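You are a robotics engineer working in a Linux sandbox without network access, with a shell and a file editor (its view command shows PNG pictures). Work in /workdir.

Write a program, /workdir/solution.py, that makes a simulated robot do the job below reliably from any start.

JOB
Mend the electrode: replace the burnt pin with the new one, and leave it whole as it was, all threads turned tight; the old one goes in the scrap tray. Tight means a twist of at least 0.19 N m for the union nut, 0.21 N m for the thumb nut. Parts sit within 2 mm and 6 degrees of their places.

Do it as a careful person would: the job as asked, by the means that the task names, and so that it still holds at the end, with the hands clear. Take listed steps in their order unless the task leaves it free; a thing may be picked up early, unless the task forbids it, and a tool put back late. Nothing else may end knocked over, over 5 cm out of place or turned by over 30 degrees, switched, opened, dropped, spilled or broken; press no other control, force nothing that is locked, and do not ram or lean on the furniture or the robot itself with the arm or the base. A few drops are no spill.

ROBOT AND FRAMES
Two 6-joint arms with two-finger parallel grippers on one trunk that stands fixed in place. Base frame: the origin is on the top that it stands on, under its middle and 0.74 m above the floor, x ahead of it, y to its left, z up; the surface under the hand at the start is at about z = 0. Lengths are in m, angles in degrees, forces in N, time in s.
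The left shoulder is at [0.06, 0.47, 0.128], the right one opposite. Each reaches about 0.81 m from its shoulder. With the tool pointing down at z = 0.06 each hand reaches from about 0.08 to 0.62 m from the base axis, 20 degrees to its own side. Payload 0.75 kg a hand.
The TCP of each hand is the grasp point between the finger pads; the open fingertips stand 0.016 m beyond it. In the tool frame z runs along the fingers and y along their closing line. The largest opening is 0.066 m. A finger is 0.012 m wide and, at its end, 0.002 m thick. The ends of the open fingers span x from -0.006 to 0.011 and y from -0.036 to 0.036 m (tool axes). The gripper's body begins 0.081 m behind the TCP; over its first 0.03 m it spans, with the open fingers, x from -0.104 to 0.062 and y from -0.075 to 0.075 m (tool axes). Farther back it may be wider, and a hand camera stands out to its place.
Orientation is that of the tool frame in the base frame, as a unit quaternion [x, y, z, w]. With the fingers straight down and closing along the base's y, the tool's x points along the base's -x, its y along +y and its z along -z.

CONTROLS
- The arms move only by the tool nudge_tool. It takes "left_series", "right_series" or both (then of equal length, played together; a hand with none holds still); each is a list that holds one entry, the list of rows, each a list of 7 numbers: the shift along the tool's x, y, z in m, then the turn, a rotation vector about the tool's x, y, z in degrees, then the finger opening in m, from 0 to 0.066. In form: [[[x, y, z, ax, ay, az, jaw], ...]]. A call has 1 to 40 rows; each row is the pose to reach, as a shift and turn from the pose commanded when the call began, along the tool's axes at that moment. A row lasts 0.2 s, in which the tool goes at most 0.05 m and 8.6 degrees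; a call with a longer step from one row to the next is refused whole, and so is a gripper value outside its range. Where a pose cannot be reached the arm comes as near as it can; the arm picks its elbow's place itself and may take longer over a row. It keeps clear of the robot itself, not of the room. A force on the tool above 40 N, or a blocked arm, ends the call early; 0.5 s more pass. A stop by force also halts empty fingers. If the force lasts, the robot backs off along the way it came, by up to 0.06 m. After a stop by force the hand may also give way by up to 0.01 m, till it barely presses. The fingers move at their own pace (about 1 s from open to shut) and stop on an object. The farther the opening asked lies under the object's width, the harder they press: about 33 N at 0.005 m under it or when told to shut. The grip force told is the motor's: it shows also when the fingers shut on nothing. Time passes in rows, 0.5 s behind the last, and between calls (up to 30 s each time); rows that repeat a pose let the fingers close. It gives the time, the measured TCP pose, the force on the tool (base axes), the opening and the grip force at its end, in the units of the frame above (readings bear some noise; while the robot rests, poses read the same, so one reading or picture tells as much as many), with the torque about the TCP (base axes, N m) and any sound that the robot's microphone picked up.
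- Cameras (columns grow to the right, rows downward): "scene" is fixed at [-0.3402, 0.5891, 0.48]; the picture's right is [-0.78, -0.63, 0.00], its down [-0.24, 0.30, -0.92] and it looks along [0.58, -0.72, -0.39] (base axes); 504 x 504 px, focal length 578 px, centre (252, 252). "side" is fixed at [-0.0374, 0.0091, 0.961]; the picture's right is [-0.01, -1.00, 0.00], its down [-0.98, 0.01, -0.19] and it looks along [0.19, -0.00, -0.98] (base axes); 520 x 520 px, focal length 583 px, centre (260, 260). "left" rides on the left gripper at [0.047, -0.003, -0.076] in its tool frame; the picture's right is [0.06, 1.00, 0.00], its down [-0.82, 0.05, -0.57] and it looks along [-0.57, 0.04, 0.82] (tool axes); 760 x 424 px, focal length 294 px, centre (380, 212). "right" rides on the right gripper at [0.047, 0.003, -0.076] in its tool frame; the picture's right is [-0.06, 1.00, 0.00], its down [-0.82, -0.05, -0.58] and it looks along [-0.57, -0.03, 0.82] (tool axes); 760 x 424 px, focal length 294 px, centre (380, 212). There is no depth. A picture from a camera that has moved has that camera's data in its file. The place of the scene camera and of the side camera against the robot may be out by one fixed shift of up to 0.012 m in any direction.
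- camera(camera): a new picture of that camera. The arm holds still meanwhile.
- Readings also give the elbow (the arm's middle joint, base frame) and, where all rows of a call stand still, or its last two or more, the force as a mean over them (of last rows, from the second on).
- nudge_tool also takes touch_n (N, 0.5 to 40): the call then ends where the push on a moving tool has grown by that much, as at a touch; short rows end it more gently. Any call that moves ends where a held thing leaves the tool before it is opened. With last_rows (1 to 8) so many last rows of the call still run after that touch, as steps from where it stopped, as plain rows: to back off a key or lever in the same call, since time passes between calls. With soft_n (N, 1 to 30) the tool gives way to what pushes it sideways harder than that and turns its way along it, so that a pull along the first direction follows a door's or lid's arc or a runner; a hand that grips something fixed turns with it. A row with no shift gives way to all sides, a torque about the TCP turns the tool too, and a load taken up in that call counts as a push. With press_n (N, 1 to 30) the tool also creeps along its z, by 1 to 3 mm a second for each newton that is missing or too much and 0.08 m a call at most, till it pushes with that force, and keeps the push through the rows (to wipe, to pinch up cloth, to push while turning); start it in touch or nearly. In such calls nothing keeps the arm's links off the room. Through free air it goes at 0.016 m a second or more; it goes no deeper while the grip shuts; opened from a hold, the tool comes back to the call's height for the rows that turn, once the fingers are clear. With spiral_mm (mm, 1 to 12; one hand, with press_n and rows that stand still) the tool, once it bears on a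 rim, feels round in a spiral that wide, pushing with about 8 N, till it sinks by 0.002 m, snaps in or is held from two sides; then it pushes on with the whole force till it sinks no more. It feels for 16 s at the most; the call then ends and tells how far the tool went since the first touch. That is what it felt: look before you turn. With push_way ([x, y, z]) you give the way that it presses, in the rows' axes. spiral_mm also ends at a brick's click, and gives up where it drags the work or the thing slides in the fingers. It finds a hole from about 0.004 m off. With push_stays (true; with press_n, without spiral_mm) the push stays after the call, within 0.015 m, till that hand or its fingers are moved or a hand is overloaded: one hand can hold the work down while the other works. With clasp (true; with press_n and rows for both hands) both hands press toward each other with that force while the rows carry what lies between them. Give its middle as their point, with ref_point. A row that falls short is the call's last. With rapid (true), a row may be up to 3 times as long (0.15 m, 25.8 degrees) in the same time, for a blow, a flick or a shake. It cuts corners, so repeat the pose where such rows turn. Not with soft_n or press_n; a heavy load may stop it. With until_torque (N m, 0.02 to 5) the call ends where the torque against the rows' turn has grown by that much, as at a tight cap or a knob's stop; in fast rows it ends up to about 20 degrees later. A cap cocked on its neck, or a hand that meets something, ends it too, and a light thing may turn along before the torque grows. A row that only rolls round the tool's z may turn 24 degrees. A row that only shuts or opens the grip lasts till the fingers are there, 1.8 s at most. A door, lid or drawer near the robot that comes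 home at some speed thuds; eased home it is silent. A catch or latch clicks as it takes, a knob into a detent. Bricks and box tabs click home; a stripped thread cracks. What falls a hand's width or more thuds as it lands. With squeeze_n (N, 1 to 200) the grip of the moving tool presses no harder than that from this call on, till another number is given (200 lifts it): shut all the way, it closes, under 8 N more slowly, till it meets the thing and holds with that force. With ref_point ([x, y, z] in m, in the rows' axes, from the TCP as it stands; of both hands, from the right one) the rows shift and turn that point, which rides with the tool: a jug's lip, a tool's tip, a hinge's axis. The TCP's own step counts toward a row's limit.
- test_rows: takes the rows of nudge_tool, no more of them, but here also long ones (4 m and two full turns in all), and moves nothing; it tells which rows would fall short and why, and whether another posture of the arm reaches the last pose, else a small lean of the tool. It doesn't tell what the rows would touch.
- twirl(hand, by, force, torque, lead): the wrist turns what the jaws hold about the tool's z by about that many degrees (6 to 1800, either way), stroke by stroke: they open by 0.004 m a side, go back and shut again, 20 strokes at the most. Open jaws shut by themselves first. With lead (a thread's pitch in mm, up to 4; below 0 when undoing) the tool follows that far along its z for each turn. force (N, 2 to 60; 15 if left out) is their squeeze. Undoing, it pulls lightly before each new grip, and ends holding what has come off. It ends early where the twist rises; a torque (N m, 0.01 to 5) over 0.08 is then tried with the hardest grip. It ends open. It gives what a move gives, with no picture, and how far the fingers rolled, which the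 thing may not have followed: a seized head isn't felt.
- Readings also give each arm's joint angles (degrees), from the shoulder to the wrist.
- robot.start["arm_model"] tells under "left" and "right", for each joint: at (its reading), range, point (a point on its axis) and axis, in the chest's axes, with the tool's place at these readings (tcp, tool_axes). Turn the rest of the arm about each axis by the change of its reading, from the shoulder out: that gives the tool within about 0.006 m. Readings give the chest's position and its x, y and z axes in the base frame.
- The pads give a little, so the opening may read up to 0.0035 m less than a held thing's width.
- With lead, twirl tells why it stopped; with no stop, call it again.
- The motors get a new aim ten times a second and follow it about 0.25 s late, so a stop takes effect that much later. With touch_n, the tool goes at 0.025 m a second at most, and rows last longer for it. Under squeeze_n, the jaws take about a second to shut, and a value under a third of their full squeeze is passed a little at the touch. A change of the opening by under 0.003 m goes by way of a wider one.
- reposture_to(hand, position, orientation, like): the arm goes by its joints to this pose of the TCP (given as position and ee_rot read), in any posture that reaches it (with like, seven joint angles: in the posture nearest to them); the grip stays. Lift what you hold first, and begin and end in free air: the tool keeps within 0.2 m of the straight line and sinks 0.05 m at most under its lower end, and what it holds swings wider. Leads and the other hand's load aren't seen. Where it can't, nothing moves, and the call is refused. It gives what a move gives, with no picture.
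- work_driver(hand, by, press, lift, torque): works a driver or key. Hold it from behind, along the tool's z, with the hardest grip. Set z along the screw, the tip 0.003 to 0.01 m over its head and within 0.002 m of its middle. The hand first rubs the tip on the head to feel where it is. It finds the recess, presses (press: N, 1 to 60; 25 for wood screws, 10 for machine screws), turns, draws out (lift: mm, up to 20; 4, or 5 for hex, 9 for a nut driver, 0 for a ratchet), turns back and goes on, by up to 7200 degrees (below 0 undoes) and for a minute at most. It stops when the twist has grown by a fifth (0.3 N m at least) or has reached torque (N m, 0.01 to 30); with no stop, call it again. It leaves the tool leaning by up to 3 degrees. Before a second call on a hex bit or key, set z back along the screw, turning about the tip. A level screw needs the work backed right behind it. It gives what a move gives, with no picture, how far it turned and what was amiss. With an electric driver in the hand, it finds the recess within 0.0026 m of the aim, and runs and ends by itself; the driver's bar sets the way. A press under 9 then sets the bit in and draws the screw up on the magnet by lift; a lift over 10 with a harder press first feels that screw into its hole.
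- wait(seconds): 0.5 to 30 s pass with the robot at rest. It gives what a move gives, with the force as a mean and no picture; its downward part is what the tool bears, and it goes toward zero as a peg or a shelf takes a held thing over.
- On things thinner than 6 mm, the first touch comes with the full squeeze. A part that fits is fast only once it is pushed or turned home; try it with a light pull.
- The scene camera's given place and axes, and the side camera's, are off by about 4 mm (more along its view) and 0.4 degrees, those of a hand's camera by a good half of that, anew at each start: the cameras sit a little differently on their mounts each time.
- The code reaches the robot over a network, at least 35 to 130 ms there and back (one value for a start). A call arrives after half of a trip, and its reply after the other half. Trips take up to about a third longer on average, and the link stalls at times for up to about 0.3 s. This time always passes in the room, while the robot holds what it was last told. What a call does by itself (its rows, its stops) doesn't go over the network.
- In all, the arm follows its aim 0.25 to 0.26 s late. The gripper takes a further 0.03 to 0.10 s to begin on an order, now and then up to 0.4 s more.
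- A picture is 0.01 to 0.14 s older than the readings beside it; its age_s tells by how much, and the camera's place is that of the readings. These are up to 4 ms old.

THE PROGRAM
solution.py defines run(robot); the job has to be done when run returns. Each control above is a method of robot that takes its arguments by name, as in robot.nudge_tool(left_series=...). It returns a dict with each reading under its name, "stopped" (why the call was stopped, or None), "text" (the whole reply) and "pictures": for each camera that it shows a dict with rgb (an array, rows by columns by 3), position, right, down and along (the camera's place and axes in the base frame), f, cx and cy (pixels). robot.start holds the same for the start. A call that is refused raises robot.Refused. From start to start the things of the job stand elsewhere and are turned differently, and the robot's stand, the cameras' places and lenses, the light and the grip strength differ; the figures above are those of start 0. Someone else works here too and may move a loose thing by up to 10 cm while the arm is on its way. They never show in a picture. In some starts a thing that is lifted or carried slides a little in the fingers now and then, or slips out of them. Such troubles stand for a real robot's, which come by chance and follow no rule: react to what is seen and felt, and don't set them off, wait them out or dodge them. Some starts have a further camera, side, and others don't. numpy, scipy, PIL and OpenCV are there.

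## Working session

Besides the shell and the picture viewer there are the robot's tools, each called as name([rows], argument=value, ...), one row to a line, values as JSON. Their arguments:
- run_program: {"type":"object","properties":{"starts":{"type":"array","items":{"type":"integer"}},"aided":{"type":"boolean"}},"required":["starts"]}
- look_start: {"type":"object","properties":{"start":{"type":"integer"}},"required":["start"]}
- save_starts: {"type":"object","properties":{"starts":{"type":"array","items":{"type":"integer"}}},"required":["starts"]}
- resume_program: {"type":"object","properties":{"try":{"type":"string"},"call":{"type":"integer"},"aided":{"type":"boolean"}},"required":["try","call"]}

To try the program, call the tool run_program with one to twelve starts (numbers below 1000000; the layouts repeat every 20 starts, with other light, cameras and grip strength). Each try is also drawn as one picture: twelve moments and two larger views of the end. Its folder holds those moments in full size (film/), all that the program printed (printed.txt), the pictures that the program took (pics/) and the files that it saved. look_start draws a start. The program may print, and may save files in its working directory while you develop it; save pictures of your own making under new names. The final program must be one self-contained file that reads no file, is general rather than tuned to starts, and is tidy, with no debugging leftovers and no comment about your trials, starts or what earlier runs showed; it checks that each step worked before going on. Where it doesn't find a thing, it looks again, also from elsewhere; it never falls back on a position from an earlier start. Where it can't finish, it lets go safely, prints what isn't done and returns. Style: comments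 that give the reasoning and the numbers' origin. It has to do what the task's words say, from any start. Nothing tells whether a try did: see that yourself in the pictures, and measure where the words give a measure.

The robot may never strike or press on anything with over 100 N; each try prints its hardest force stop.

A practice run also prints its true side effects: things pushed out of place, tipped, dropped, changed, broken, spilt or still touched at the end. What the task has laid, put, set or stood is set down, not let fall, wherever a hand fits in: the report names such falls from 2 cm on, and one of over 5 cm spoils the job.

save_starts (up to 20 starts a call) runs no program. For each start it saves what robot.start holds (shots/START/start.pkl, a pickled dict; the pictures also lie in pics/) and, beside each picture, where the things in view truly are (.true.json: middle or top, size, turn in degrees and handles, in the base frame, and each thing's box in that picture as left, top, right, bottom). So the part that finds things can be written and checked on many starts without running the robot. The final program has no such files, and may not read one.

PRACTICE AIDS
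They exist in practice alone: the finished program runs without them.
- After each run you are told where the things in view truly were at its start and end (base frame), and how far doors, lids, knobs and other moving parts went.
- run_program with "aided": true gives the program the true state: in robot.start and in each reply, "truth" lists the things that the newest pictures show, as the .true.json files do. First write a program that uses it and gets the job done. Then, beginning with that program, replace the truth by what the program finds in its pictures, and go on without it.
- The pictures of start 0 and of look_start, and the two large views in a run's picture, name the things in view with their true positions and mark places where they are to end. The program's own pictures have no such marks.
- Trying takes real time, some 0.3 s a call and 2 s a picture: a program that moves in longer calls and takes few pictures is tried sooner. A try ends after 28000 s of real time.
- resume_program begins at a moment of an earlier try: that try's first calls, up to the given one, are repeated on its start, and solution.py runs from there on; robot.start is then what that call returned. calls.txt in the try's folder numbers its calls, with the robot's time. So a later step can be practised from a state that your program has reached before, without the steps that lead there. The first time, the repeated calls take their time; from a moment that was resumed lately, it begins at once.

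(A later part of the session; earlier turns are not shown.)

```bash
cd /workdir && sed -n 900,1370p solution.py
```

```text
        return tuple(np.clip(((points[:, :2] - self.LOW) / self.CELL).round().astype(int),
                             0, np.array(self.cells.shape[:2]) - 1).T)

    def room_at(self, points):
        """How far the points are from the border of the bare bench."""
        return self.room[self.index(points)]

    def open_between(self, a, b):
        return not self.foreign[self.index(np.linspace(a, b, 50))].any()

    def surrounds(self, point, radius):
        """Whether much of a circle round the point is bare bench, as it is not round the leaflet's pictures."""
        a = np.arange(16) * np.pi / 8
        return (self.room_at(point[:2] + radius * np.c_[np.cos(a), np.sin(a)]) > 0).mean() > 0.45


# ---------------------------------------------------------------- where things are, and ways between them

MARGIN = 0.012       # room kept in free moves, which stray by up to 6 mm
CRUISE = 0.078       # m over the bench on longer ways: that much above a standing pin, wherever it has got to
CARRY = 0.04         # m, the same with a part, which should not fall far: that much above all but the pins
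OVER_SEAT = (0.015, 1)   # so near a part's axis, at any height, it may have slid back onto the jig
CEILING = 0.32       # m: about as high as the hands reach with the fingers down
UPRIGHT = 12 * DEG   # a part that tilts less than this stands on its foot, or falls onto it
LEANING = (22, 68, 115, 155)   # tilts in degrees between those of rest, for a part that leans on something
FOUND = 0.58         # share of a shape's edges that a right pose explains at the least


class Scene:
    """Keeps track of all things, looks for them, and moves the hands among them."""

    def __init__(self, robot):
        self.arms = [Arm(robot, name) for name in ('left', 'right')]
        self.jig, self.trunk = Thing('jig', JIG), Thing('trunk', TRUNK, T=np.eye(4))
        self.feet = [Thing('arm', ARM_FOOT, T=pose([*arm.shoulder[:2], 0])) for arm in self.arms]
        self.tray, self.holder = Thing('scrap tray', TRAY, RED, period=180), Thing('holder', HOLDER, period=90)
        self.thumb_nuts = [Part('thumb nut', THUMB_NUT, BRASS, (0, 51, 90, 180), (x, 82), free=97, width=27.4,
                                grip=18.5, belly=12, thread=(1.25, 6.4), tight=0.21) for x in STUDS]
        self.guard = Part('spatter guard', GUARD, BROWN, (0,), (0, 72), free=106, width=49.8, grip=17, belly=5,
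                          period=180)
        self.union_nut = Part('union nut', UNION_NUT, BRASS, (0, 90, 180), (0, 52), free=106, width=41.4, grip=19,
                              belly=9, parted=29, thread=(1.5, 3.05), tight=0.19)
        self.face = Part('electrode face', FACE, COPPER, (0, 97, 180), (0, 60), free=106, width=23.8, grip=24.5,
                         belly=14, parted=20)
        self.sleeve = Part('sleeve', SLEEVE, None, (0, 90), (0, 50), free=106, width=16, grip=28.5, belly=12,
                           parted=14)
        self.pins = [Part(name, PIN, None, (0, 94), (0, 40), free=60, width=10, grip=50, belly=45)
                     for name in ('burnt pin', 'new pin')]
        self.old_pin, self.new_pin = self.pins
        self.assembly = [*self.thumb_nuts, self.guard, self.union_nut, self.face, self.sleeve, self.old_pin]
        self.core = [self.union_nut, self.face, self.sleeve, *self.pins]   # each lies round the next
        self.electrode = Thing('electrode', JIG + [solid.moved(part.seat[:3, 3]) for part in self.assembly[:5]
                                                   for solid in part.shape], BROWN, period=180)
        self.things = [self.jig, self.trunk, *self.feet, self.tray, self.holder, self.new_pin, *self.assembly]
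        self.bench, self.busy = None, None

    def known(self, *but):
        return [thing for thing in self.things if thing.T is not None and thing not in but]

    def arm_near(self, point):
        return min(self.arms, key=lambda arm: np.linalg.norm(arm.shoulder - point))

    # ---- moving among the things

    def obstacles(self, *but):
        clouds = [apply(thing.T, thing.cloud) for thing in self.known(*but)]
        return np.vstack(clouds + ([self.bench.cloud] if self.bench else []))

    @staticmethod
    def gap(arm, tool, points=np.empty((0, 3))):
        """How near the hand and what it holds come to the points or to the bench."""
        gap = hand_gaps(tool, arm.jaw, points).min()
        return min(gap, arm.holding.gap(tool @ arm.in_hand, points)) if arm.holding else gap

    def cleared(self, arm, tool, points):
        """The tool pose, raised till the hand and what it holds have room."""
        points = points[np.linalg.norm(points[:, :2] - tool[:2, 3], axis=1) < 0.23]
        while tool[2, 3] < CEILING and (gap := self.gap(arm, tool, points)) < MARGIN:
            tool = raised(tool, max(MARGIN - gap, 0.004))
        return tool

    def travel(self, arm, goal):
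        """Goes to the goal, or as far above it as leaves room. The way is straight for the joints, so the
        wrist turns the way that it can, and it is lifted over whatever stands near it."""
        if self.busy not in (None, arm):
            self.rest(self.busy)
        self.busy = arm
        points = self.obstacles(arm.holding)
        goal = self.cleared(arm, goal, points)
        end = arm.posture(goal)
        if end is None:
            raise Trouble(f'the {arm.name} arm does not reach {goal[:3, 3].round(3)}')
        x = untwist(inv(arm.tool) @ goal)
        rows = int(max(np.linalg.norm(x[:3]) / 0.022, np.linalg.norm(x[3:]) / (6 * DEG),
                       abs(end[5] - arm.q[5]) / (9 * DEG))) + 1
        way = [arm.model(q, arm.errors)[0] for q in np.linspace(arm.q, end, 2 * rows + 1)]
        need = np.array([self.cleared(arm, tool, points)[2, 3] for tool in way])
        # Each needed height holds 15 mm to both sides, since the arm cuts corners, and falls off beyond.
        along = np.r_[0, np.cumsum([np.linalg.norm((a - b)[:2, 3]) + 0.1 * np.linalg.norm((a - b)[:3, 1])
                                    for a, b in zip(way, way[1:])])]
        lifted = need > [tool[2, 3] + 1e-6 for tool in way]
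        heights = (np.where(lifted, need, 0) - 1.5 * np.maximum(np.abs(along - along[:, None]) - 0.015, 0)).max(1)
        if along[-1] > 0.03:
            least = CARRY if arm.holding else CRUISE
            heights = np.maximum(heights, [tool[2, 3] + least - self.gap(arm, tool) for tool in way])
        way = [raised(tool, max(z - tool[2, 3], 0)) for tool, z in zip(way, heights)][::2]
        way = [tool for tool in way if np.abs(tool - arm.tool).max() > 1e-4 and np.abs(tool - goal).max() > 1e-4]
        if not arm.move(*way, goal, step=0.03):
            raise Trouble(f'the {arm.name} arm was stopped on its way: {arm.reply["stopped"]}')

    def rest(self, arm):
        """Back over its own side, where it is out of the other arm's way and above all things."""
        self.busy = arm
        self.travel(arm, fingers_down([0.17, arm.side * 0.31, 0.25], 0))
        self.busy = None

    def look_down(self, arm, point, yaw=0.0):
        """A picture taken with the open, empty hand at the point, or raised and turned from there as
        little as gives it room; None if that is out of reach."""
        arm.jaw = WIDE_OPEN
        points = self.obstacles()
        goals = [self.cleared(arm, fingers_down(point, yaw + more * DEG), points) for more in range(-160, 161, 40)]
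        for goal in sorted(goals, key=lambda goal: goal[2, 3] + 0.04 * abs(wrap(yaw_of(goal) - yaw))):
            if goal[2, 3] < min(point[2] + 0.12, CEILING) and arm.posture(goal) is not None:
                self.travel(arm, goal)
                return self.look(arm)
        return None

    # ---- seeing

    def look(self, arm):
        """Takes a picture. Where the jig is near, it also tells anew where the hand truly is."""
        view = arm.look()
        if arm.holding:
            arm.holding.T = arm.tool @ arm.in_hand
        if np.linalg.norm((arm.tool - self.jig.T)[:2, 3]) < 0.075:
            self.sight(view, self.jig, self.known(self.jig))
        return view

    def sight(self, view, landmark, others):
        arm, back = view.arm, inv(view.arm.camera(view))
        expected, J = arm.expect(view.q, self.jig.T, arm.errors)
        carry = adjoint(inv(arm.lens @ expected))
        fit = view.match(expected, J @ arm.doubt @ J.T + carry @ spread(0.5, 0.2) @ carry.T, landmark.shape,
                         [(other.shape, back @ other.T) for other in others])
        if fit.share > FOUND - 0.08:
            arm.learn(view.q, self.jig.T, fit)
        return fit.share > FOUND - 0.08

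    def in_front(self, view, thing, T):
        """The other things that may hide this one at pose T, with their poses in the camera's frame."""
        back = inv(view.arm.camera(view))
        here = apply(back @ T, thing.middle)
        others = []
        for other in self.known(thing):
            there = apply(back, other.place)
            nearest = here * np.clip(there @ here / (here @ here), 0, 1)
            if np.linalg.norm(there - nearest) < thing.size + other.size:
                others.append((other.shape, back @ other.T))
        return others

    def fit(self, view, thing, T, doubt, slide=True):
        """Fits the thing near the pose T. The fit's pose is in the bench's frame."""
        camera = view.arm.camera(view)
        fit = view.match(inv(camera) @ T, doubt, thing.shape, self.in_front(view, thing, T), slide)
        # A pin's polished steel fades into the bench along half of its outline, so more has to speak for it:
        # lying, the streak of light on its shank; standing, that few edges are about that chance could line up.
        if thing in self.pins and tilt_of(T) > 45 * DEG:
            fit.share += 0.2 * view.streak(*apply(fit.T, np.outer([PIN[1].z0, PIN[1].z1], UP)), PIN[1].r)
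        elif thing in self.pins and tilt_of(T) < UPRIGHT:
            fit.share += 0.6 * max(0.3 - view.clutter(apply(fit.T, thing.cloud)), 0)
        fit.T = camera @ fit.T
        return fit

    def floors(self, point):
        """The heights on which a loose thing may lie near this point."""
        levels = [0.0]
        for thing, level in ((self.jig, PLATE_TOP), (self.tray, TRAY_FLOOR), (self.holder, HOLDER_FLOOR),
                             (self.holder, self.holder.high[2]), (self.guard, self.guard.high[2])):
            if thing.T is not None:
                outside = (np.abs(apply(inv(thing.T), point) - thing.middle) - (thing.high - thing.middle))[:2].max()
                if outside < 0.01:
                    levels.append(thing.T[2, 3] + level)
        return levels

    def possible(self, thing, T):
        """The tray and the holder stand on the bench. A part is not where its twin is, does not reach into
        the bench or another thing by more than a picture can err, and leans only where there is something
        to lean on."""
        place, points = apply(T, thing.middle), apply(T, thing.cloud)
        if not isinstance(thing, Part):
            return len(self.floors(place)) == 1
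        if points[:, 2].min() < -0.003:
            return False
        near = [other for other in self.known(thing) if np.linalg.norm(other.place - place) < thing.size + other.size]
        for other in near:
            inside = np.any([solid.contains(apply(inv(other.T), points), -0.002) for solid in other.shape], axis=0)
            if inside.mean() > 0.05 or other.shape is thing.shape and np.linalg.norm(other.place - place) < 0.01:
                return False
        rests = np.abs(np.array(thing.rests) * DEG - tilt_of(T)).min() < UPRIGHT
        return rests or cKDTree(points).query(self.obstacles(thing), distance_upper_bound=0.01)[0].min() < 0.01

    def guesses(self, view, thing, uv, reach):
        """For each tilt that the thing may have, its best pose on the line of sight through uv."""
        camera = view.arm.camera(view)
        eye, ray = camera[:3, 3], camera[:3, :3] @ view.ray(uv)
        floors, tilts = {0.0}, thing.rests
        if isinstance(thing, Part):
            tilts += LEANING
            floors = {floor for z in (0.01, 0.09) for floor in self.floors(eye + ray * (z - eye[2]) / ray[2])}
        for tilt in tilts:
            tried = []
            for floor in floors:
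                for rot in thing.turns(tilt):
                    height = apply(thing.resting(eye, floor, rot), thing.middle)[2]
                    T = thing.resting(eye + ray * (height - eye[2]) / ray[2], floor, rot)
                    slid = view.slide(inv(camera) @ T, thing.shape, reach)
                    place = apply(camera @ slid.T, thing.middle)
                    place = eye + (place - eye) * (height - eye[2]) / (place[2] - eye[2])
                    if not floor or floor in self.floors(place):
                        tried.append((slid.share * slid.count ** 0.25, thing.resting(place, floor, rot)))
            # Before an arm has learnt its errors, the bench seems higher or lower and aslant to it.
            doubts = ([2, 2, 0.5], [1.5, 1.5, 10]) if view.arm.calibrated else (8, [6, 6, 10])
            fits = [self.fit(view, thing, T, spread(*doubts, T), False)
                    for _, T in sorted(tried, key=lambda pair: -pair[0])[:3]]
            fits = [fit for fit in fits if self.possible(thing, fit.T)]
            if fits:
                yield max(fits, key=lambda fit: fit.score)

    def spot(self, view, thing):
        """The best fits of the thing in this picture. It is looked for where the picture has its tint or,
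        if it has none, edges that no known thing explains."""
        camera = view.arm.camera(view)
        eye, size = camera[:3, 3], min(thing.size, 0.05)
        # A patch is as wide as the thing. On a slim one it may lie toward either end.
        size, radius = np.array([size, min(size, np.median(thing.high - thing.low))]) * view.f / eye[2]
        mask = view.tinted(thing.tint) if thing.tint else (view.slope > 0.03) & ~self.bench.foreign_pixels(view)
        for other in self.known(thing):
            seen = inv(camera) @ other.T
            if not thing.tint and other in (self.jig, self.tray, self.holder, self.guard):
                mask &= ~view.near_edges(seen, other.shape, 4)
            for solid, cloud in zip(other.shape, other.clouds):
                # Flat pieces, which it may lie on, are left out only where they have its tint.
                if other.tint == thing.tint if thing.tint else not solid.core.any():
                    mask &= ~view.outline(apply(seen, cloud), 3)
        patches = []
        for uv in view.patches(mask, radius, 0.08):
            ray = camera[:3, :3] @ view.ray(uv)
            point = eye + ray * (thing.middle[2] - eye[2]) / ray[2]
            # Beyond 50 degrees from straight down, things are too far off to be made out.
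            if ray[2] < -0.64 and (not self.bench or self.bench.surrounds(point, thing.size + 0.02)):
                patches.append(uv)
        fits = [fit for uv in patches[:6] for fit in self.guesses(view, thing, uv, size - 0.4 * radius + 4)]
        return sorted((fit for fit in fits if fit.share > FOUND - 0.08), key=lambda fit: -fit.score)[:4]

    def best_spot(self, views, thing):
        """The view that shows the thing best, and its fit there; None if none shows it."""
        found = [(view, fit) for view in views for fit in self.spot(view, thing) if fit.share > FOUND]
        return max(found, key=lambda pair: pair[1].score, default=None)

    def measure(self, view, thing):
        """Puts the thing's pose right if it shows within some millimetres of where it should be."""
        fit = self.fit(view, thing, thing.T, spread([3, 3, 1], [0.7, 0.7, 4], thing.T))
        # A part on its seat has no more than 2 mm of play.
        found = fit.share > FOUND and (not self.at_seat(thing) or self.at_seat(thing, fit.T))
        if found:
            thing.T = fit.T
        return found

    def at_seat(self, thing, T=None, within=(0.0025, 0.003)):
        """Whether the thing is a part that lies so near its seat, across the axis and along it. One picture
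        tells the height to about 1.5 mm, and a part that has not gone home stands 5 mm high or more."""
        if not isinstance(thing, Part):
            return False
        off = ((thing.T if T is None else T) - self.jig.T @ thing.seat)[:3, 3]
        return np.hypot(*off[:2]) < within[0] and abs(off[2]) < within[1]

    def seated(self, view, part):
        """Whether the picture shows the part on its seat. A pin's shank fits there also when it stands on the
        bore's mouth, 20 mm higher; so no pose up to there may fit clearly better."""
        seat = self.jig.T @ part.seat
        fit, *higher = (self.fit(view, part, raised(seat, height), spread([0.7, 0.7, 3], [3, 3, 1], seat), False)
                        for height in (0, 0.014, 0.02))
        return fit.share > FOUND - 0.08 and self.at_seat(part, fit.T) and tilt_of(fit.T) < 5 * DEG \
            and all(other.share < fit.share + 0.07 or self.at_seat(part, other.T) for other in higher)

    def on_axis(self, view, part):
        """The part's best fits at any height over its seat, where it ends if it sticks or slides back: one
        for sitting straight, and one each for being cocked a little and by as much as its hole allows."""
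        seat = self.jig.T @ part.seat
        for tilt, count, play in ((0, 1, 0.7), (11 * DEG, 6, 1.5), (23 * DEG, 10, 2)):
            starts = [raised(seat, height) @ pose(part.middle, turn(tilt * turn(a * UP)[0])) @ pose(-part.middle)
                      for height in np.arange(0, part.free - seat[2, 3], 0.006)
                      for a in np.arange(count) * 2 * np.pi / count]
            yield max((self.fit(view, part, T, spread([play, play, 3], [4, 4, 1], T), False) for T in starts),
                      key=lambda fit: fit.score)

    def inspect(self, thing, place):
        """Looks at the place from close above and from two sides, which tells top from bottom, and sets
        the thing's pose if both pictures bear one out."""
        arm = self.arm_near(place)
        views = [self.look_down(arm, place + (0.035 + thing.size) * UP, yaw * arm.side * DEG) for yaw in (0, -80)]
        if None in views:
            return False
        found = []
        for first, second in zip(views, views[::-1]):
            seen = apply(inv(arm.camera(first)), place)
            fits = list(self.guesses(first, thing, first.project(seen), first.f * 0.012 / seen[2]))
            if self.at_seat(thing, pose(place), OVER_SEAT):
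                fits += self.on_axis(first, thing)
            fits += [self.fit(first, thing, fit.T, spread(2, 8), False) for fit in fits]   # it may lean on something
            for fit in fits:
                other = self.fit(second, thing, fit.T, spread(1, 2), False)
                # A score of 20 takes some 130 edge points, more than chance lines up.
                if fit.share + other.share > 2 * FOUND and other.share > FOUND - 0.08 \
                        and fit.score + other.score > 20 and self.possible(thing, fit.T):
                    found.append((fit.score + other.score, fit.T @ twist(untwist(inv(fit.T) @ other.T) / 2)))
        if found:
            thing.T = max(found, key=lambda pair: pair[0])[1]
        return bool(found)

    def likely_places(self, thing, was):
        """Where a lost thing may be: back on the jig, standing right under where it was, or wherever it
        seems to show in pictures taken ever farther from there. The hand stays on this side of the leaflet
        and of the bench's edge."""
        if self.at_seat(thing, was, OVER_SEAT):
            yield apply(self.jig.T @ thing.seat, thing.middle)
        elif thing in self.pins:   # standing, a pin is little more than a dot from high above
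            yield np.r_[was[:2, 3], thing.middle[2] + np.mean(self.floors(was[:3, 3]))]
        for step in (0, -0.09, 0.09, -0.18, 0.18, -0.27, 0.27):
            for way, turned in (([1, 0], False), ([0, 1], True)):
                point = np.r_[apply(was, thing.middle)[:2] + step * np.array(way), 0.12 + 1.5 * thing.size]
                if not step or self.bench.open_between(self.jig.place, point):
                    arm = self.arm_near(point)
                    view = self.look_down(arm, point, -turned * arm.side * np.pi / 2)
                    for fit in self.spot(view, thing) if view else ():
                        yield apply(fit.T, thing.middle)

    # ---- the first look round

    def scan(self, arm, x):
        """Pictures from high up over the arm's own half of the bench, looking across it. The clear strip of
        a picture is 0.17 m deep there, so steps of 0.1 m leave no gaps."""
        views = []
        for y in (0.34, 0.24, 0.14):
            self.travel(arm, fingers_down([x, arm.side * y, 0.27], -arm.side * np.pi / 2))
            views.append(arm.look())
        return views

    def survey(self):
        """Finds the electrode, the tray, the new pin and the bare bench; looks on where one is missing."""
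        for arm in self.arms:   # the leaflet, 0.27 m tall, may stand right before the hands
            arm.move(fingers_down([*arm.tool[:2, 3], 0.31], 0), fingers_down([0.17, arm.side * 0.31, 0.28], 0),
                     step=0.035)
        views = []
        for x in (0.14, 0.26, 0.02):
            views += [view for arm in self.arms for view in self.scan(arm, x)]
            if self.make_out(views):
                return
        missing = [thing.name for thing in (self.jig, self.tray, self.holder) if thing.T is None]
        raise Trouble('not found: ' + ', '.join(missing))

    def make_out(self, views):
        if self.jig.T is None and not self.find_electrode(views):
            return False
        for thing in (self.tray, self.holder):
            self.bench = Bench(views, self.jig, self.known())
            found = self.best_spot(views, thing) if thing.T is None else None
            if found:
                thing.T = upright([*found[1].T[:2, 3], 0], yaw_of(found[1].T))
        if self.holder.T is None or self.tray.T is None:
            return False
        self.new_pin.T = raised(self.holder.T, HOLDER_FLOOR)
        self.bench = Bench(views, self.jig, self.known())
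        return True

    def find_electrode(self, views):
        """The first sighting fixes the jig's place for good; all that follows is measured against it."""
        found = [self.best_spot([view for view in views if view.arm is arm], self.electrode) for arm in self.arms]
        if None in found:
            return False
        self.jig.T = upright([*found[0][1].T[:2, 3], 0], yaw_of(found[0][1].T))
        for view, fit in found:
            flipped = abs(wrap(yaw_of(fit.T) - yaw_of(self.jig.T))) > np.pi / 2
            seen = inv(view.arm.camera(view)) @ fit.T @ upright([0, 0, 0], flipped * np.pi)
            view.arm.learn(view.q, self.jig.T, view.match(seen, spread(5, 3), self.electrode.shape, (), False))
        for view in views:
            if view not in dict(found):
                self.sight(view, self.electrode, ())
        stand = twist(np.mean([arm.errors[8:14] for arm in self.arms], axis=0))
        for thing in (self.trunk, *self.feet):
            thing.T = stand @ thing.T
        for part in self.assembly:
            part.T = self.jig.T @ part.seat
        return True

    def calibrate(self, arm):
        """Learns the arm's errors where it will work: over the electrode, from three sides."""
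        seen = 0
        for height, yaw in ((0.18, -60), (0.16, 60), (0.14, 0), (0.16, -30), (0.14, 30)):
            self.travel(arm, fingers_down(self.jig.T[:3, 3] + height * UP, yaw * arm.side * DEG))
            seen += self.sight(arm.look(), self.electrode, ())
            if seen == 3:
                arm.practised = True
                return
        raise Trouble(f'the {arm.name} camera does not make out the electrode from near by')


# ---------------------------------------------------------------- the job

SLOW = 0.006          # m a row, for a part that slides on a stud, on the pin or in the bore
ON_AXIS = (0.004, 1)  # so near its own axis, at any height, a part is guided by the jig
EASY_TURN = 55 * DEG  # the hand turns so far in the time that the way between jig and bench takes anyway


class Job(Scene):

    # ---- choosing grips and places

    def roomiest(self, arm, jaw, choices, points, room=0.005):
        """Of (tool pose, drawback) pairs, the one that best weighs the room for the hand, on its way straight
        down too, against the drawback (in m of room). None if none is within reach and leaves the
        gripper's body that `room`."""
        points = points[np.linalg.norm(points[:, :2] - choices[0][0][:2, 3], axis=1) < 0.25]
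        rated = []
        for tool, drawback in choices:
            fingers, body = np.min([hand_gaps(raised(tool, height), jaw, points)
                                    for height in np.arange(0, 0.08, 0.015)], axis=0)
            if fingers > 0.001 and body > room:
                rated.append((2 * min(fingers, 0.006) + min(body, 0.02) - drawback, tool))
        rated.sort(key=lambda pair: -pair[0])
        return next((tool for _, tool in rated
                     if all(arm.posture(raised(tool, height)) is not None for height in (0, 0.1))), None)

    def hold_for(self, arm, part, T, in_hand, room=0.005):
        """The tool pose for the part at T, turned about the vertical in any way that makes no difference to it.
        Once off its seat, the guard is turned end for end only at need: it is to go back as it was."""
        # Turned a little toward the far side, the last joint has the most room and the camera a free view.
        best = -arm.side * 10 * DEG
        other_end = arm.turned(arm.tool) if arm.holding else best   # of the way that the part is carried
        choices = []
        for spin in np.arange(0, 360, part.period or 30) * DEG:
            yaw = spin if part.period else spin - yaw_of(T @ inv(in_hand))
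            tool = upright(T[:3, 3], yaw) @ pose(rot=T[:3, :3]) @ inv(in_hand)
            yaw = arm.turned(tool)
            drawback = 0.002 * abs(yaw - best) + 0.01 * max(abs(yaw - other_end) - EASY_TURN, 0)
            choices.append((tool, drawback + (0.08 if part.period and spin and not self.at_seat(part) else 0)))
        return self.roomiest(arm, part.jaw, choices, self.obstacles(part), room)

    def grip_for(self, arm, part):
        """The grip from above for a part that stands; None if it has fallen over or is hemmed in."""
        if not isinstance(part, Part) or tilt_of(part.T) > UPRIGHT:
            return None
        return self.hold_for(arm, part, upright(part.T[:3, 3], yaw_of(part.T)), part.upright_hold)

    def free_places(self, arm, part):
        """Poses for the part on bare bench on the arm's side, the nearest first. Each leaves 25 mm for the
        fingers all round, and 40 mm to the bench's border. A fallen part may roll, and needs a leaning hand:
        for it, places come first that are 80 mm from all things and a hand's length from the tall ones."""
        points = self.obstacles(part)
        taken = cKDTree(points[points[:, 2] < 0.15, :2])
        cells = self.bench.cells[::2, ::2].reshape(-1, 3)
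        cells = cells[(cells[:, 1] * arm.side > 0.015) & (self.bench.room_at(cells) > 0.05)]
        room = taken.query(cells[:, :2])[0]
        cost = np.linalg.norm(cells - part.place * [1, 1, 0], axis=1)
        if tilt_of(part.T) > UPRIGHT:
            from_tall = cKDTree(points[points[:, 2] > 0.04, :2]).query(cells[:, :2])[0]
            cost += 5 * (np.maximum(0.08 - room, 0) + np.maximum(0.18 - from_tall, 0))
        for cell in cells[room > 0.03][np.argsort(cost[room > 0.03])]:
            for spin in (0, np.pi / 2)[:2 if part.period else 1]:
                T = upright(cell, yaw_of(self.jig.T) + spin)
```

```bash
cd /workdir && sed -n 1370,1838p solution.py
```

```text
                T = upright(cell, yaw_of(self.jig.T) + spin)
                outline = apply(T, part.cloud[::3])
                if self.bench.room_at(outline).min() > 0.04 and taken.query(outline[:, :2])[0].min() > 0.025:
                    yield T

    def place_for(self, arm):
        """A pose on the bench for the held part, as nearly upright as the hand has ample room for. From
        there a squat part tips on toward its foot by itself. A long turn of the hand would keep an upright
        one hanging high over hard edges, so a place that needs none comes first."""
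        part = arm.holding
        part.T = arm.tool @ arm.in_hand
        held = tilt_of(part.T)
        # It is turned back from where its top points; one that is upside down, from where the hand leans.
        top = part.T[:2, 2] if held < np.pi - UPRIGHT else -arm.tool[:2, 2]
        level = turn(np.arctan2(top[1], top[0]) * UP)
        places = list(itertools.islice(self.free_places(arm, part), 0, 300, 1 if held < UPRIGHT else 20))
        for tilt in np.arange(max(held - 110 * DEG, 0), max(held, UPRIGHT), 4 * DEG):
            rot = level @ turn([0, tilt - held, 0]) @ level.T @ part.T[:3, :3]
            awkward = []
            for place in places:
                T = place if part.period else part.resting(place[:3, 3], 0, rot)
                tool = self.hold_for(arm, part, T, arm.in_hand, 0.018 if held < UPRIGHT else 0.008)
                # A leaning hand gets to places where the grip from above, which comes next, would not.
                if tool is not None and self.hold_for(arm, part, place, part.upright_hold, 0.015) is not None:
                    if held > UPRIGHT or abs(arm.turned(tool) - arm.turned(arm.tool)) < EASY_TURN:
                        return T
                    awkward.append(T)
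            if awkward:
                return awkward[0]
        raise Trouble(f'there is no room on the bench for the {part.name}')

    # ---- taking up

    def hover(self, arm, thing):
        """A picture from over the thing; from over its grip if it is a part that stands."""
        grip = self.grip_for(arm, thing)
        if grip is not None:
            return self.look_down(arm, grip[:3, 3] + 0.045 * UP, yaw_of(grip))
        return self.look_down(arm, thing.place + (0.035 + thing.size) * UP, -arm.side * np.pi / 2)

    def confirm(self, thing, lean):
        """The arm for the thing, if a picture from over it shows it where it should be. That is the nearer
        arm, reckoned from `lean` to the left of the thing."""
        arm = self.arm_near(thing.place + [0, lean, 0])
        if not arm.practised:
            self.calibrate(arm)
        view = self.hover(arm, thing)
        return arm if view and self.measure(view, thing) else None

    def locate(self, thing, lean=0.0):
        """Makes sure where the thing is now, and gives the arm for it. While it is being looked for, it
        counts as being nowhere."""
        was, looked = thing.T, []
        arm = None if thing.astray else self.confirm(thing, lean)
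        if arm:
            return arm
        thing.T = None
        try:
            for place in self.likely_places(thing, was):
                if all(np.linalg.norm(place - other) > 0.01 for other in looked):
                    looked.append(place)
                    arm = self.inspect(thing, place) and self.confirm(thing, lean)
                    if arm:
                        thing.turn_like(was)
                        return arm
                    thing.T = None
            raise Trouble(f'the {thing.name} is nowhere to be seen')
        finally:
            thing.astray = not arm
            thing.T = thing.T if arm else was

    def grasp(self, arm, part, grip):
        """Brings the open fingers straight down round the part."""
        arm.jaw = part.jaw
        shift, angle = arm.miss(grip)
        if np.hypot(*shift[:2]) > 0.008 or angle > 8 * DEG:
            self.travel(arm, raised(grip, 0.04))
        arm.settle(raised(grip, max(arm.tool[2, 3] - grip[2, 3], 0)), 2 * MM)
        arm.move(grip, step=0.008, touch_n=25)
        short = max(arm.tool[2, 3] - grip[2, 3], 0)
        if short > 0.007:
            raise Trouble(f'the fingers do not get down to the {part.name}')
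        # With the fingertips within 2 mm of the bench, a correction downward would only build up force.
        arm.settle(raised(grip, short) if self.gap(arm, arm.tool) < GRAZE + 0.002 else grip, 0.8 * MM, touch_n=25)

    def close_on(self, arm, part):
        arm.set_jaw(0)
        if not -0.0045 < arm.opening - part.width < 0.002:   # the pads give by up to 3.5 mm
            raise Trouble(f'the fingers did not close on the {part.name}')
        arm.holding, arm.in_hand = part, inv(arm.tool) @ part.T
        arm.in_hand[1, 3] -= apply(arm.in_hand, np.array([0, 0, part.belly]))[1]   # the fingers centre it

    def take(self, part, lean=0.0):
        """Finds the part, stands it up or unscrews it as need be, and lifts it clear. Gives the arm."""
        for _ in range(7):
            arm = self.locate(part, lean)
            grip = self.grip_for(arm, part)
            if grip is not None:
                break
            part.astray = True   # whatever comes of it, it has to be looked at afresh
            self.stand_up(arm, part)
        else:
            raise Trouble(f'the {part.name} will not stand')
        part.T = upright(part.T[:3, 3], yaw_of(part.T))
        on_jig = self.at_seat(part, within=ON_AXIS)
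        if on_jig and part.period:   # the side that the hand has room on here is the one to grip it from again
            part.upright_hold = inv(grip) @ part.T
        self.grasp(arm, part, grip)
        if on_jig and part.pitch:
            self.unscrew(arm, part)
        elif on_jig or self.measure(self.look(arm), part):   # a loose part may have been moved meanwhile
            self.close_on(arm, part)
        else:
            raise Trouble(f'the {part.name} is not between the fingers')
        if on_jig:
            self.draw_off(arm)
        else:
            arm.move(raised(arm.tool, 0.02), step=SLOW)
        return arm

    def draw_off(self, arm):
        """Lifts the held part along its axis till it is free. Rubbing on the loose part inside it, it can take
        that one along; so partway up it is moved round in a small circle, which lets that drop back."""
        part = arm.holding
        foot = arm.tool @ arm.in_hand

        def tool_at(height):
            return pose([*(self.jig.T @ part.seat)[:2, 3], height], foot[:3, :3]) @ inv(arm.in_hand)

        inner = next((other for other in self.core[self.core.index(part) + 1:] if self.at_seat(other)), None) \
            if part in self.core else None
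        partway = tool_at(part.seat[2, 3] + part.parted)
        for again in range(3):
            if inner and (again or arm.tool[2, 3] < partway[2, 3]):
                arm.move(partway, step=SLOW, free=not again, touch_n=12 if again else 30)
                arm.move(*(pose([0.0015 * np.cos(a), 0.0015 * np.sin(a), 0]) @ partway
                           for a in np.arange(9) * np.pi / 4), free=False)
                arm.settle(partway, 0.8 * MM)
            arm.move(tool_at(part.free + (0.02 if inner else 0.008)), step=SLOW)   # from there the inner one shows
            if not inner or self.seated(self.look(arm), inner):
                return
        inner.astray = True

    def stand_up(self, arm, part):
        """Grips a fallen part with the hand leaning toward its top, and sets it down on free bench with the
        hand leaning the other way; that turns it by up to 110 degrees. One that stands hemmed in is
        fetched out in the same way."""
        part.T = raised(part.T, max(-apply(part.T, part.cloud)[:, 2].min(), 0))   # pictures tell depth least well
        tilt, axis = tilt_of(part.T), part.T[:3, 2]
        headings = [np.arctan2(axis[1], axis[0])] if np.sin(tilt) > np.sin(UPRIGHT) else np.arange(12) * np.pi / 6
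        if part.period:
            headings = [yaw_of(part.T), yaw_of(part.T) + np.pi]
        shifts = (0, -0.01, -0.02) if part in self.pins else (0,)   # along a pin's shank, clear of its head
        # Close by something, the hand can bank round a round part that lies, and come down off its middle:
        # of the 7 mm that each finger has to spare, 2 mm are enough.
        banks = (0, -20 * DEG, 20 * DEG) if len(headings) == 1 else (0,)
        choices = [(pose(apply(part.T, (part.belly + shift) * UP), turn(bank * axis))
                    @ leaning([0, 0, 0], heading, lean, flip) @ pose([0, aside, 0] - PAD),
                    0.06 * abs(min(tilt, 45 * DEG) - lean) + 0.2 * abs(shift) + 0.03 * abs(bank) + 2 * abs(aside))
                   for heading, flip, lean, shift, bank, aside in itertools.product(
                       headings, (0, np.pi), np.arange(-45, 46, 7.5) * DEG, shifts, banks, (0, -0.005, 0.005))]
        grip = self.roomiest(arm, part.jaw, choices, self.obstacles(part))
        if grip is None:
            return self.make_room(arm, part)
        self.grasp(arm, part, grip)
        self.close_on(arm, part)
        arm.move(raised(arm.tool, 0.02), step=SLOW)
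        self.put_aside(arm)

    def make_room(self, arm, part):
        """Takes away a loose part that stands within a finger's width of this one; else this one has to move."""
        for other in self.known(part):
            if box_gap(apply(inv(part.T) @ other.T, other.cloud), part.low, part.high) < 0.012 \
                    and not self.at_seat(other, within=ON_AXIS) and self.grip_for(arm, other) is not None:
                return self.lay_aside(other)
        self.drag_out(arm, part)

    def drag_out(self, arm, part):
        """Draws a part that the fingers can't get round 30 mm toward open bench, with their shut tips on its
        top or in its hole. On one that lies they come down behind its top, which rolls it out ahead of them."""
        points, outline = self.obstacles(part), apply(part.T, part.cloud)
        taken = cKDTree(points[(points[:, 2] > outline[:, 2].min() + 0.003) & (points[:, 2] < 0.15), :2])
        way = max((0.03 * turn(a * UP)[0] for a in np.arange(16) * np.pi / 8), key=lambda way: sum(
            np.minimum(taken.query((outline + share * way)[:, :2])[0], 0.03).mean() for share in (0.3, 1)))
        top = np.r_[part.place[:2], outline[np.linalg.norm((outline - part.place)[:, :2], axis=1) < 0.025, 2].max()]
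        if np.sin(tilt_of(part.T)) > np.sin(UPRIGHT):
            top -= way / 0.03 * 0.35 * part.width
        tool = self.roomiest(arm, 0, [(leaning(top, heading, lean) @ pose([-PAD[0], 0, -TIP]), 0.02 * abs(lean))
                                      for heading in np.arange(12) * np.pi / 6 for lean in (0, 30 * DEG, -30 * DEG)],
                             points)
        if tool is None:
            raise Trouble(f'the fingers have no room to get at the {part.name}')
        arm.jaw = 0
        self.travel(arm, raised(tool, 0.02))
        arm.settle(raised(tool, 0.01), MM)
        self.lower(arm, raised(tool, -0.004))
        arm.move(raised(arm.tool, -0.002), pose(way) @ raised(arm.tool, -0.002), step=0.003, free=False, touch_n=20)
        self.withdraw(arm)

    # ---- setting down

    def check_hold(self, view):
        """Finds how the part sits in the fingers. It can slide along the pads and swing about the line
        between them; where it doesn't show as it was, all such slides and swings are tried."""
        arm, part = view.arm, view.arm.holding
        about_pads = adjoint(inv(arm.in_hand) @ pose(PAD))
        doubt = about_pads @ spread([1.5, 0.4, 2], [0.7, 3, 0.7]) @ about_pads.T

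        def fit_from(swing, x, z):
            in_hand = pose(PAD + [x * MM, 0, z * MM], turn([0, swing * DEG, 0])) @ pose(-PAD) @ arm.in_hand
            return view.match(inv(arm.lens) @ in_hand, doubt, part.shape, (), False)

        def best(starts):
            return max((fit_from(*start) for start in starts), key=lambda fit: fit.score)

        # A slide along a pin or a sleeve changes few of its edges, so that is always tried.
        fit, slid = fit_from(0, 0, 0), best((0, 0, z) for z in (-5, 5, 10, 15))
        fit = slid if slid.score > fit.score + 4 else fit
        if fit.share < FOUND + 0.04:
            swung = best(itertools.product((-24, -12, 0, 12, 24), (-5, 0, 5), (-5, 0, 5, 10)))
            fit = swung if swung.share > fit.share + 0.15 else fit   # the best of so many gains 0.1 by chance
        if fit.share > FOUND - 0.08:
            arm.in_hand = arm.lens @ fit.T

    def lower(self, arm, tool):
        """Goes straight down to the tool pose and 1.5 mm beyond; tells how far above it the hand was held up."""
        for _ in range(3):
            before = arm.tool[2, 3]
            arm.move(raised(tool, -0.0015), step=0.005, free=False, touch_n=15)
            if arm.tool[2, 3] < tool[2, 3] + 0.0005 or arm.tool[2, 3] > before - 0.001:
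                break
        return arm.tool[2, 3] - tool[2, 3]

    def put(self, arm, T, entry, within):
        """Brings the part to T, straight down from `entry` above it, where it is lined up to `within`, and
        lets go. Tells whether it got there; if not, it is still held."""
        part = arm.holding
        tool = self.hold_for(arm, part, T, arm.in_hand)
        if tool is not None:
            self.travel(arm, raised(tool, entry))
            self.check_hold(self.look(arm))
            tool = self.hold_for(arm, part, T, arm.in_hand)
        if tool is None:
            return False
        if arm.miss(tool)[1] > 8 * DEG:
            self.travel(arm, raised(tool, entry))
        arm.settle(raised(tool, entry), within)
        # A part that has not gone home on the jig stands 5 mm high or more; on the bench, what could be in
        # the way is at least as thick as the guard.
        if self.lower(arm, tool) > (0.003 if self.at_seat(part, T, ON_AXIS) else 0.007):
            return False
        self.release(arm)
        return True

    def release(self, arm):
        part, arm.holding = arm.holding, None
        part.T = arm.tool @ arm.in_hand
        arm.set_jaw(part.jaw)

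    def withdraw(self, arm):
        """Straight up, till the fingers are above what they have let go of."""
        arm.move(raised(arm.tool, max(0.04, CRUISE + TIP - arm.tool[2, 3])), step=0.01)

    def put_aside(self, arm):
        """Sets the held part on free bench. A place where it meets something is kept clear of from then on."""
        for _ in range(3):
            T = self.place_for(arm)
            done = self.put(arm, T, 0.012, 2 * MM)
            self.withdraw(arm)
            if done:
                return
            self.things.append(Thing('something', [Solid(0, 28, 15, '', hollow=True)], T=pose(T[:3, 3] * [1, 1, 0])))
        raise Trouble(f'the {arm.holding.name} cannot be set down')

    # ---- threads

    def stroke(self, arm):
        """The range of the last joint through which the hand can roll here, clear of the trunk and the leaflet."""
        points = np.vstack([apply(self.trunk.T, self.trunk.cloud), self.bench.cloud])
        ends = []
        for way in (-1, 1):
            angle = 0
            while abs(arm.rolled + angle + way * 3 * DEG) < 166 * DEG and hand_gaps(
                    arm.tool @ upright([0, 0, 0], angle + way * 3 * DEG), WIDE_OPEN, points)[1] > MARGIN:
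                angle += way * 3 * DEG
            ends.append(arm.rolled + angle)
        if ends[1] - ends[0] < np.pi / 2:
            raise Trouble('the hand has no room to turn')
        return ends

    def centre(self, arm, nut, turns, within=0.8 * MM, offset=0.0):
        """Sets the open fingers round the nut as it stands so many turns above its seat."""
        height = nut.grip + nut.pitch * np.clip(turns, 0, nut.turns_on)
        arm.settle(fingers_down((self.jig.T @ nut.seat)[:3, 3] + height * UP, yaw_of(arm.tool)) @ pose([-offset, 0, 0]),
                   within)

    def unscrew(self, arm, nut):
        """Undoes the nut, stroke by stroke, till it follows a light pull. Ends holding it."""
        loosely, start = nut.width + 0.007, arm.rolled
        low, high = self.stroke(arm)
        for more in (0, 0.9, 0.9, 0.9):
            goal = max(nut.turns_on + 0.4, nut.undone + more)
            while nut.undone < goal - 0.01:
                angle = min(high - low, (goal - nut.undone) * 2 * np.pi)
                arm.roll(low + angle - arm.rolled, loosely)
                self.centre(arm, nut, nut.undone, 1.2 * MM)
                arm.roll(-angle, 0, nut.pitch * angle / (2 * np.pi))
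                if arm.opening < nut.width - 0.0045:
                    raise Trouble(f'the fingers missed the {nut.name}')
                nut.undone += angle / (2 * np.pi)
            arm.roll(start - arm.rolled, loosely)
            self.centre(arm, nut, nut.turns_on, offset=PAD[0])
            nut.T = self.jig.T @ nut.loose
            self.close_on(arm, nut)
            # The soft arm may trail by 6 mm, so a free nut rises by at least half of this.
            held = arm.tool
            arm.move(raised(held, 0.012), step=SLOW, free=False, touch_n=20)
            if arm.tool[2, 3] > held[2, 3] + 0.005:
                return
            arm.move(held, free=False)
            arm.holding = None
        raise Trouble(f'the {nut.name} does not come off')

    def screw_on(self, arm, nut):
        """Runs the nut down till the twist rises, then tightens it in small steps."""
        loosely, turns, idle = nut.width + 0.007, 0, []
        low, high = self.stroke(arm)
        angle = high - low
        # The thread may take up to one turn to catch. Strokes that can reach the seat go at half the speed,
        # since a stop takes effect 0.25 s late.
        while turns < nut.turns_on + 2.5:
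            arm.roll(low - arm.rolled, loosely)
            self.centre(arm, nut, nut.turns_on - max(turns - 0.5, 0), 1.2 * MM)
            turns += angle / (2 * np.pi)
            nut.undone = max(nut.turns_on - turns, 0)
            if not arm.roll(angle, 0, -nut.pitch * angle / (2 * np.pi), until_torque=0.1,
                            rate=(23 if turns < nut.turns_on - 0.3 else 12) * DEG):
                turns -= (high - arm.rolled) / (2 * np.pi)
                if turns > nut.turns_on - 0.6:
                    break
            else:
                idle.append(arm.torque)
        else:
            raise Trouble(f'the {nut.name} does not run down')
        self.tighten(arm, nut, max(np.median(idle), 0) if idle else 0.05, (low + high) / 2)

    def tighten(self, arm, nut, idle, middle):
        """The twist is the wrist's torque less that of free running. It is brought 0.1 N m above what is asked,
        five times the reading's noise. It grows by about 0.017 N m a degree."""
        for _ in range(3):
            arm.roll(middle - 30 * DEG - arm.rolled, nut.width + 0.007)
            self.centre(arm, nut, 0, offset=PAD[0])   # off the pads' middle, the nut walks out under this load
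            arm.set_jaw(0)
            twists = [0.0]
            while arm.rolled < middle + 30 * DEG and np.mean(twists[-2:]) < nut.tight + 0.1:
                arm.roll(np.clip((nut.tight + 0.1 - twists[-1]) / 0.035, 1.5, 5) * DEG, 0, hold=2)
                twists.append(arm.torque - idle)
            arm.set_jaw(nut.jaw)
            if max(np.convolve(twists, [0.5, 0.5], 'valid')) > nut.tight + 0.06:
                return
        raise Trouble(f'the {nut.name} does not come tight')

    # ---- the steps

    def lay_aside(self, part):
        arm = self.take(part, -self.tray_side * 0.02)
        self.put_aside(arm)
        self.locate(part)

    def scrap(self, pin):
        """Stands the pin in the tray, and looks at both afterwards. One that fell in is set down anew."""
        if pin.astray or not self.in_tray(pin):
            self.locate(self.tray)
            arm = self.take(pin, self.tray_side * 0.09)
            if not self.put(arm, upright(self.tray.T[:3, 3] * [1, 1, 0] + TRAY_FLOOR * UP), 0.03, 2 * MM):
                raise Trouble(f'the {pin.name} does not go down into the tray')
            self.withdraw(arm)
        self.locate(self.tray)
        self.locate(pin)
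        if not self.in_tray(pin):
            raise Trouble(f'the {pin.name} is not in the tray')

    def in_tray(self, pin):
        return (np.abs(apply(inv(self.tray.T) @ pin.T, pin.cloud))[:, :2] < self.tray.high[:2]).all()

    def install(self, part):
        arm = self.take(part)
        T = self.jig.T @ part.loose
        for _ in range(3):
            if self.put(arm, T, part.free + 0.004 - T[2, 3], 0.4 * MM):
                break
            if self.at_seat(part, arm.tool @ arm.in_hand, ON_AXIS):
                self.draw_off(arm)
        else:
            raise Trouble(f'the {part.name} does not go down into its place')
        if part.pitch:
            part.undone = part.turns_on
            self.screw_on(arm, part)
        self.withdraw(arm)
        part.T = self.jig.T @ part.seat
        view = self.hover(arm, part)
        if not (view and self.seated(view, part)):
            part.astray = True
            raise Trouble(f'the {part.name} is not on its seat')

    def free_hand(self, arm):
        """After trouble: a part still held is left on the jig if it is caught there, else set on the bench."""
        part = arm.holding
        if part:
            part.T = arm.tool @ arm.in_hand
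            caught = self.at_seat(part, within=ON_AXIS) and part.T[2, 3] < part.free - 0.003
            if arm.opening > 0.003 and not caught:
                try:
                    return self.put_aside(arm)
                except Slipped:
                    part.T = arm.tool @ arm.in_hand
                except Trouble:   # with no better place, it goes down where it is
                    arm.move(raised(arm.tool, -apply(arm.tool @ arm.in_hand, part.cloud)[:, 2].min()),
                             step=SLOW, free=False, touch_n=12)
            self.release(arm)
            part.astray = True
        elif arm.jaw == 0:
            arm.set_jaw(arm.opening + 0.01)
        self.withdraw(arm)

    def do(self, step, part):
        for _ in range(5):
            try:
                return step(part)
            except Trouble as trouble:
                print(f'{trouble}; trying again')
                if self.busy:
                    self.free_hand(self.busy)
        raise Trouble(f'gave up on the {part.name}')

    def steps(self):
        """Off from the top down, on again in the reverse order. The first step makes sure of the new pin
        before anything is taken apart, and the last is a check of the tray."""
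        self.tray_side = np.sign((self.tray.place - self.jig.place)[1])
        nuts = sorted(self.thumb_nuts, key=lambda nut: -self.tray_side * nut.place[1])
        covers = [*nuts, self.guard, self.union_nut, self.face, self.sleeve]
        return [(self.locate, self.new_pin), *((self.lay_aside, part) for part in covers), (self.scrap, self.old_pin),
                *((self.install, part) for part in [self.new_pin, *covers[::-1]]), (self.scrap, self.old_pin)]

    def leave(self):
        """Lets go of whatever is still held, and takes the hand away from the work."""
        arm = self.busy
        if arm:
            if arm.holding or arm.jaw == 0:
                self.free_hand(arm)
            self.rest(arm)


def run(robot):
    job, steps = Job(robot), None
    try:
        job.survey()
        steps = job.steps()
        while steps:
            job.do(*steps[0])
            steps.pop(0)
        print('The electrode is mended, and the burnt pin is in the scrap tray.')
    except Exception as trouble:   # whatever it was, the hand has to let go and leave
        left = ', '.join(f'{step.__name__.replace("_", " ")} {part.name}' for step, part in steps or ())
        print(f'Stopped: {trouble}. Not done: {left or "the whole job"}.')
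    try:
        job.leave()
    except Trouble as trouble:
        print(f'The hand could not be taken away: {trouble}.')
```

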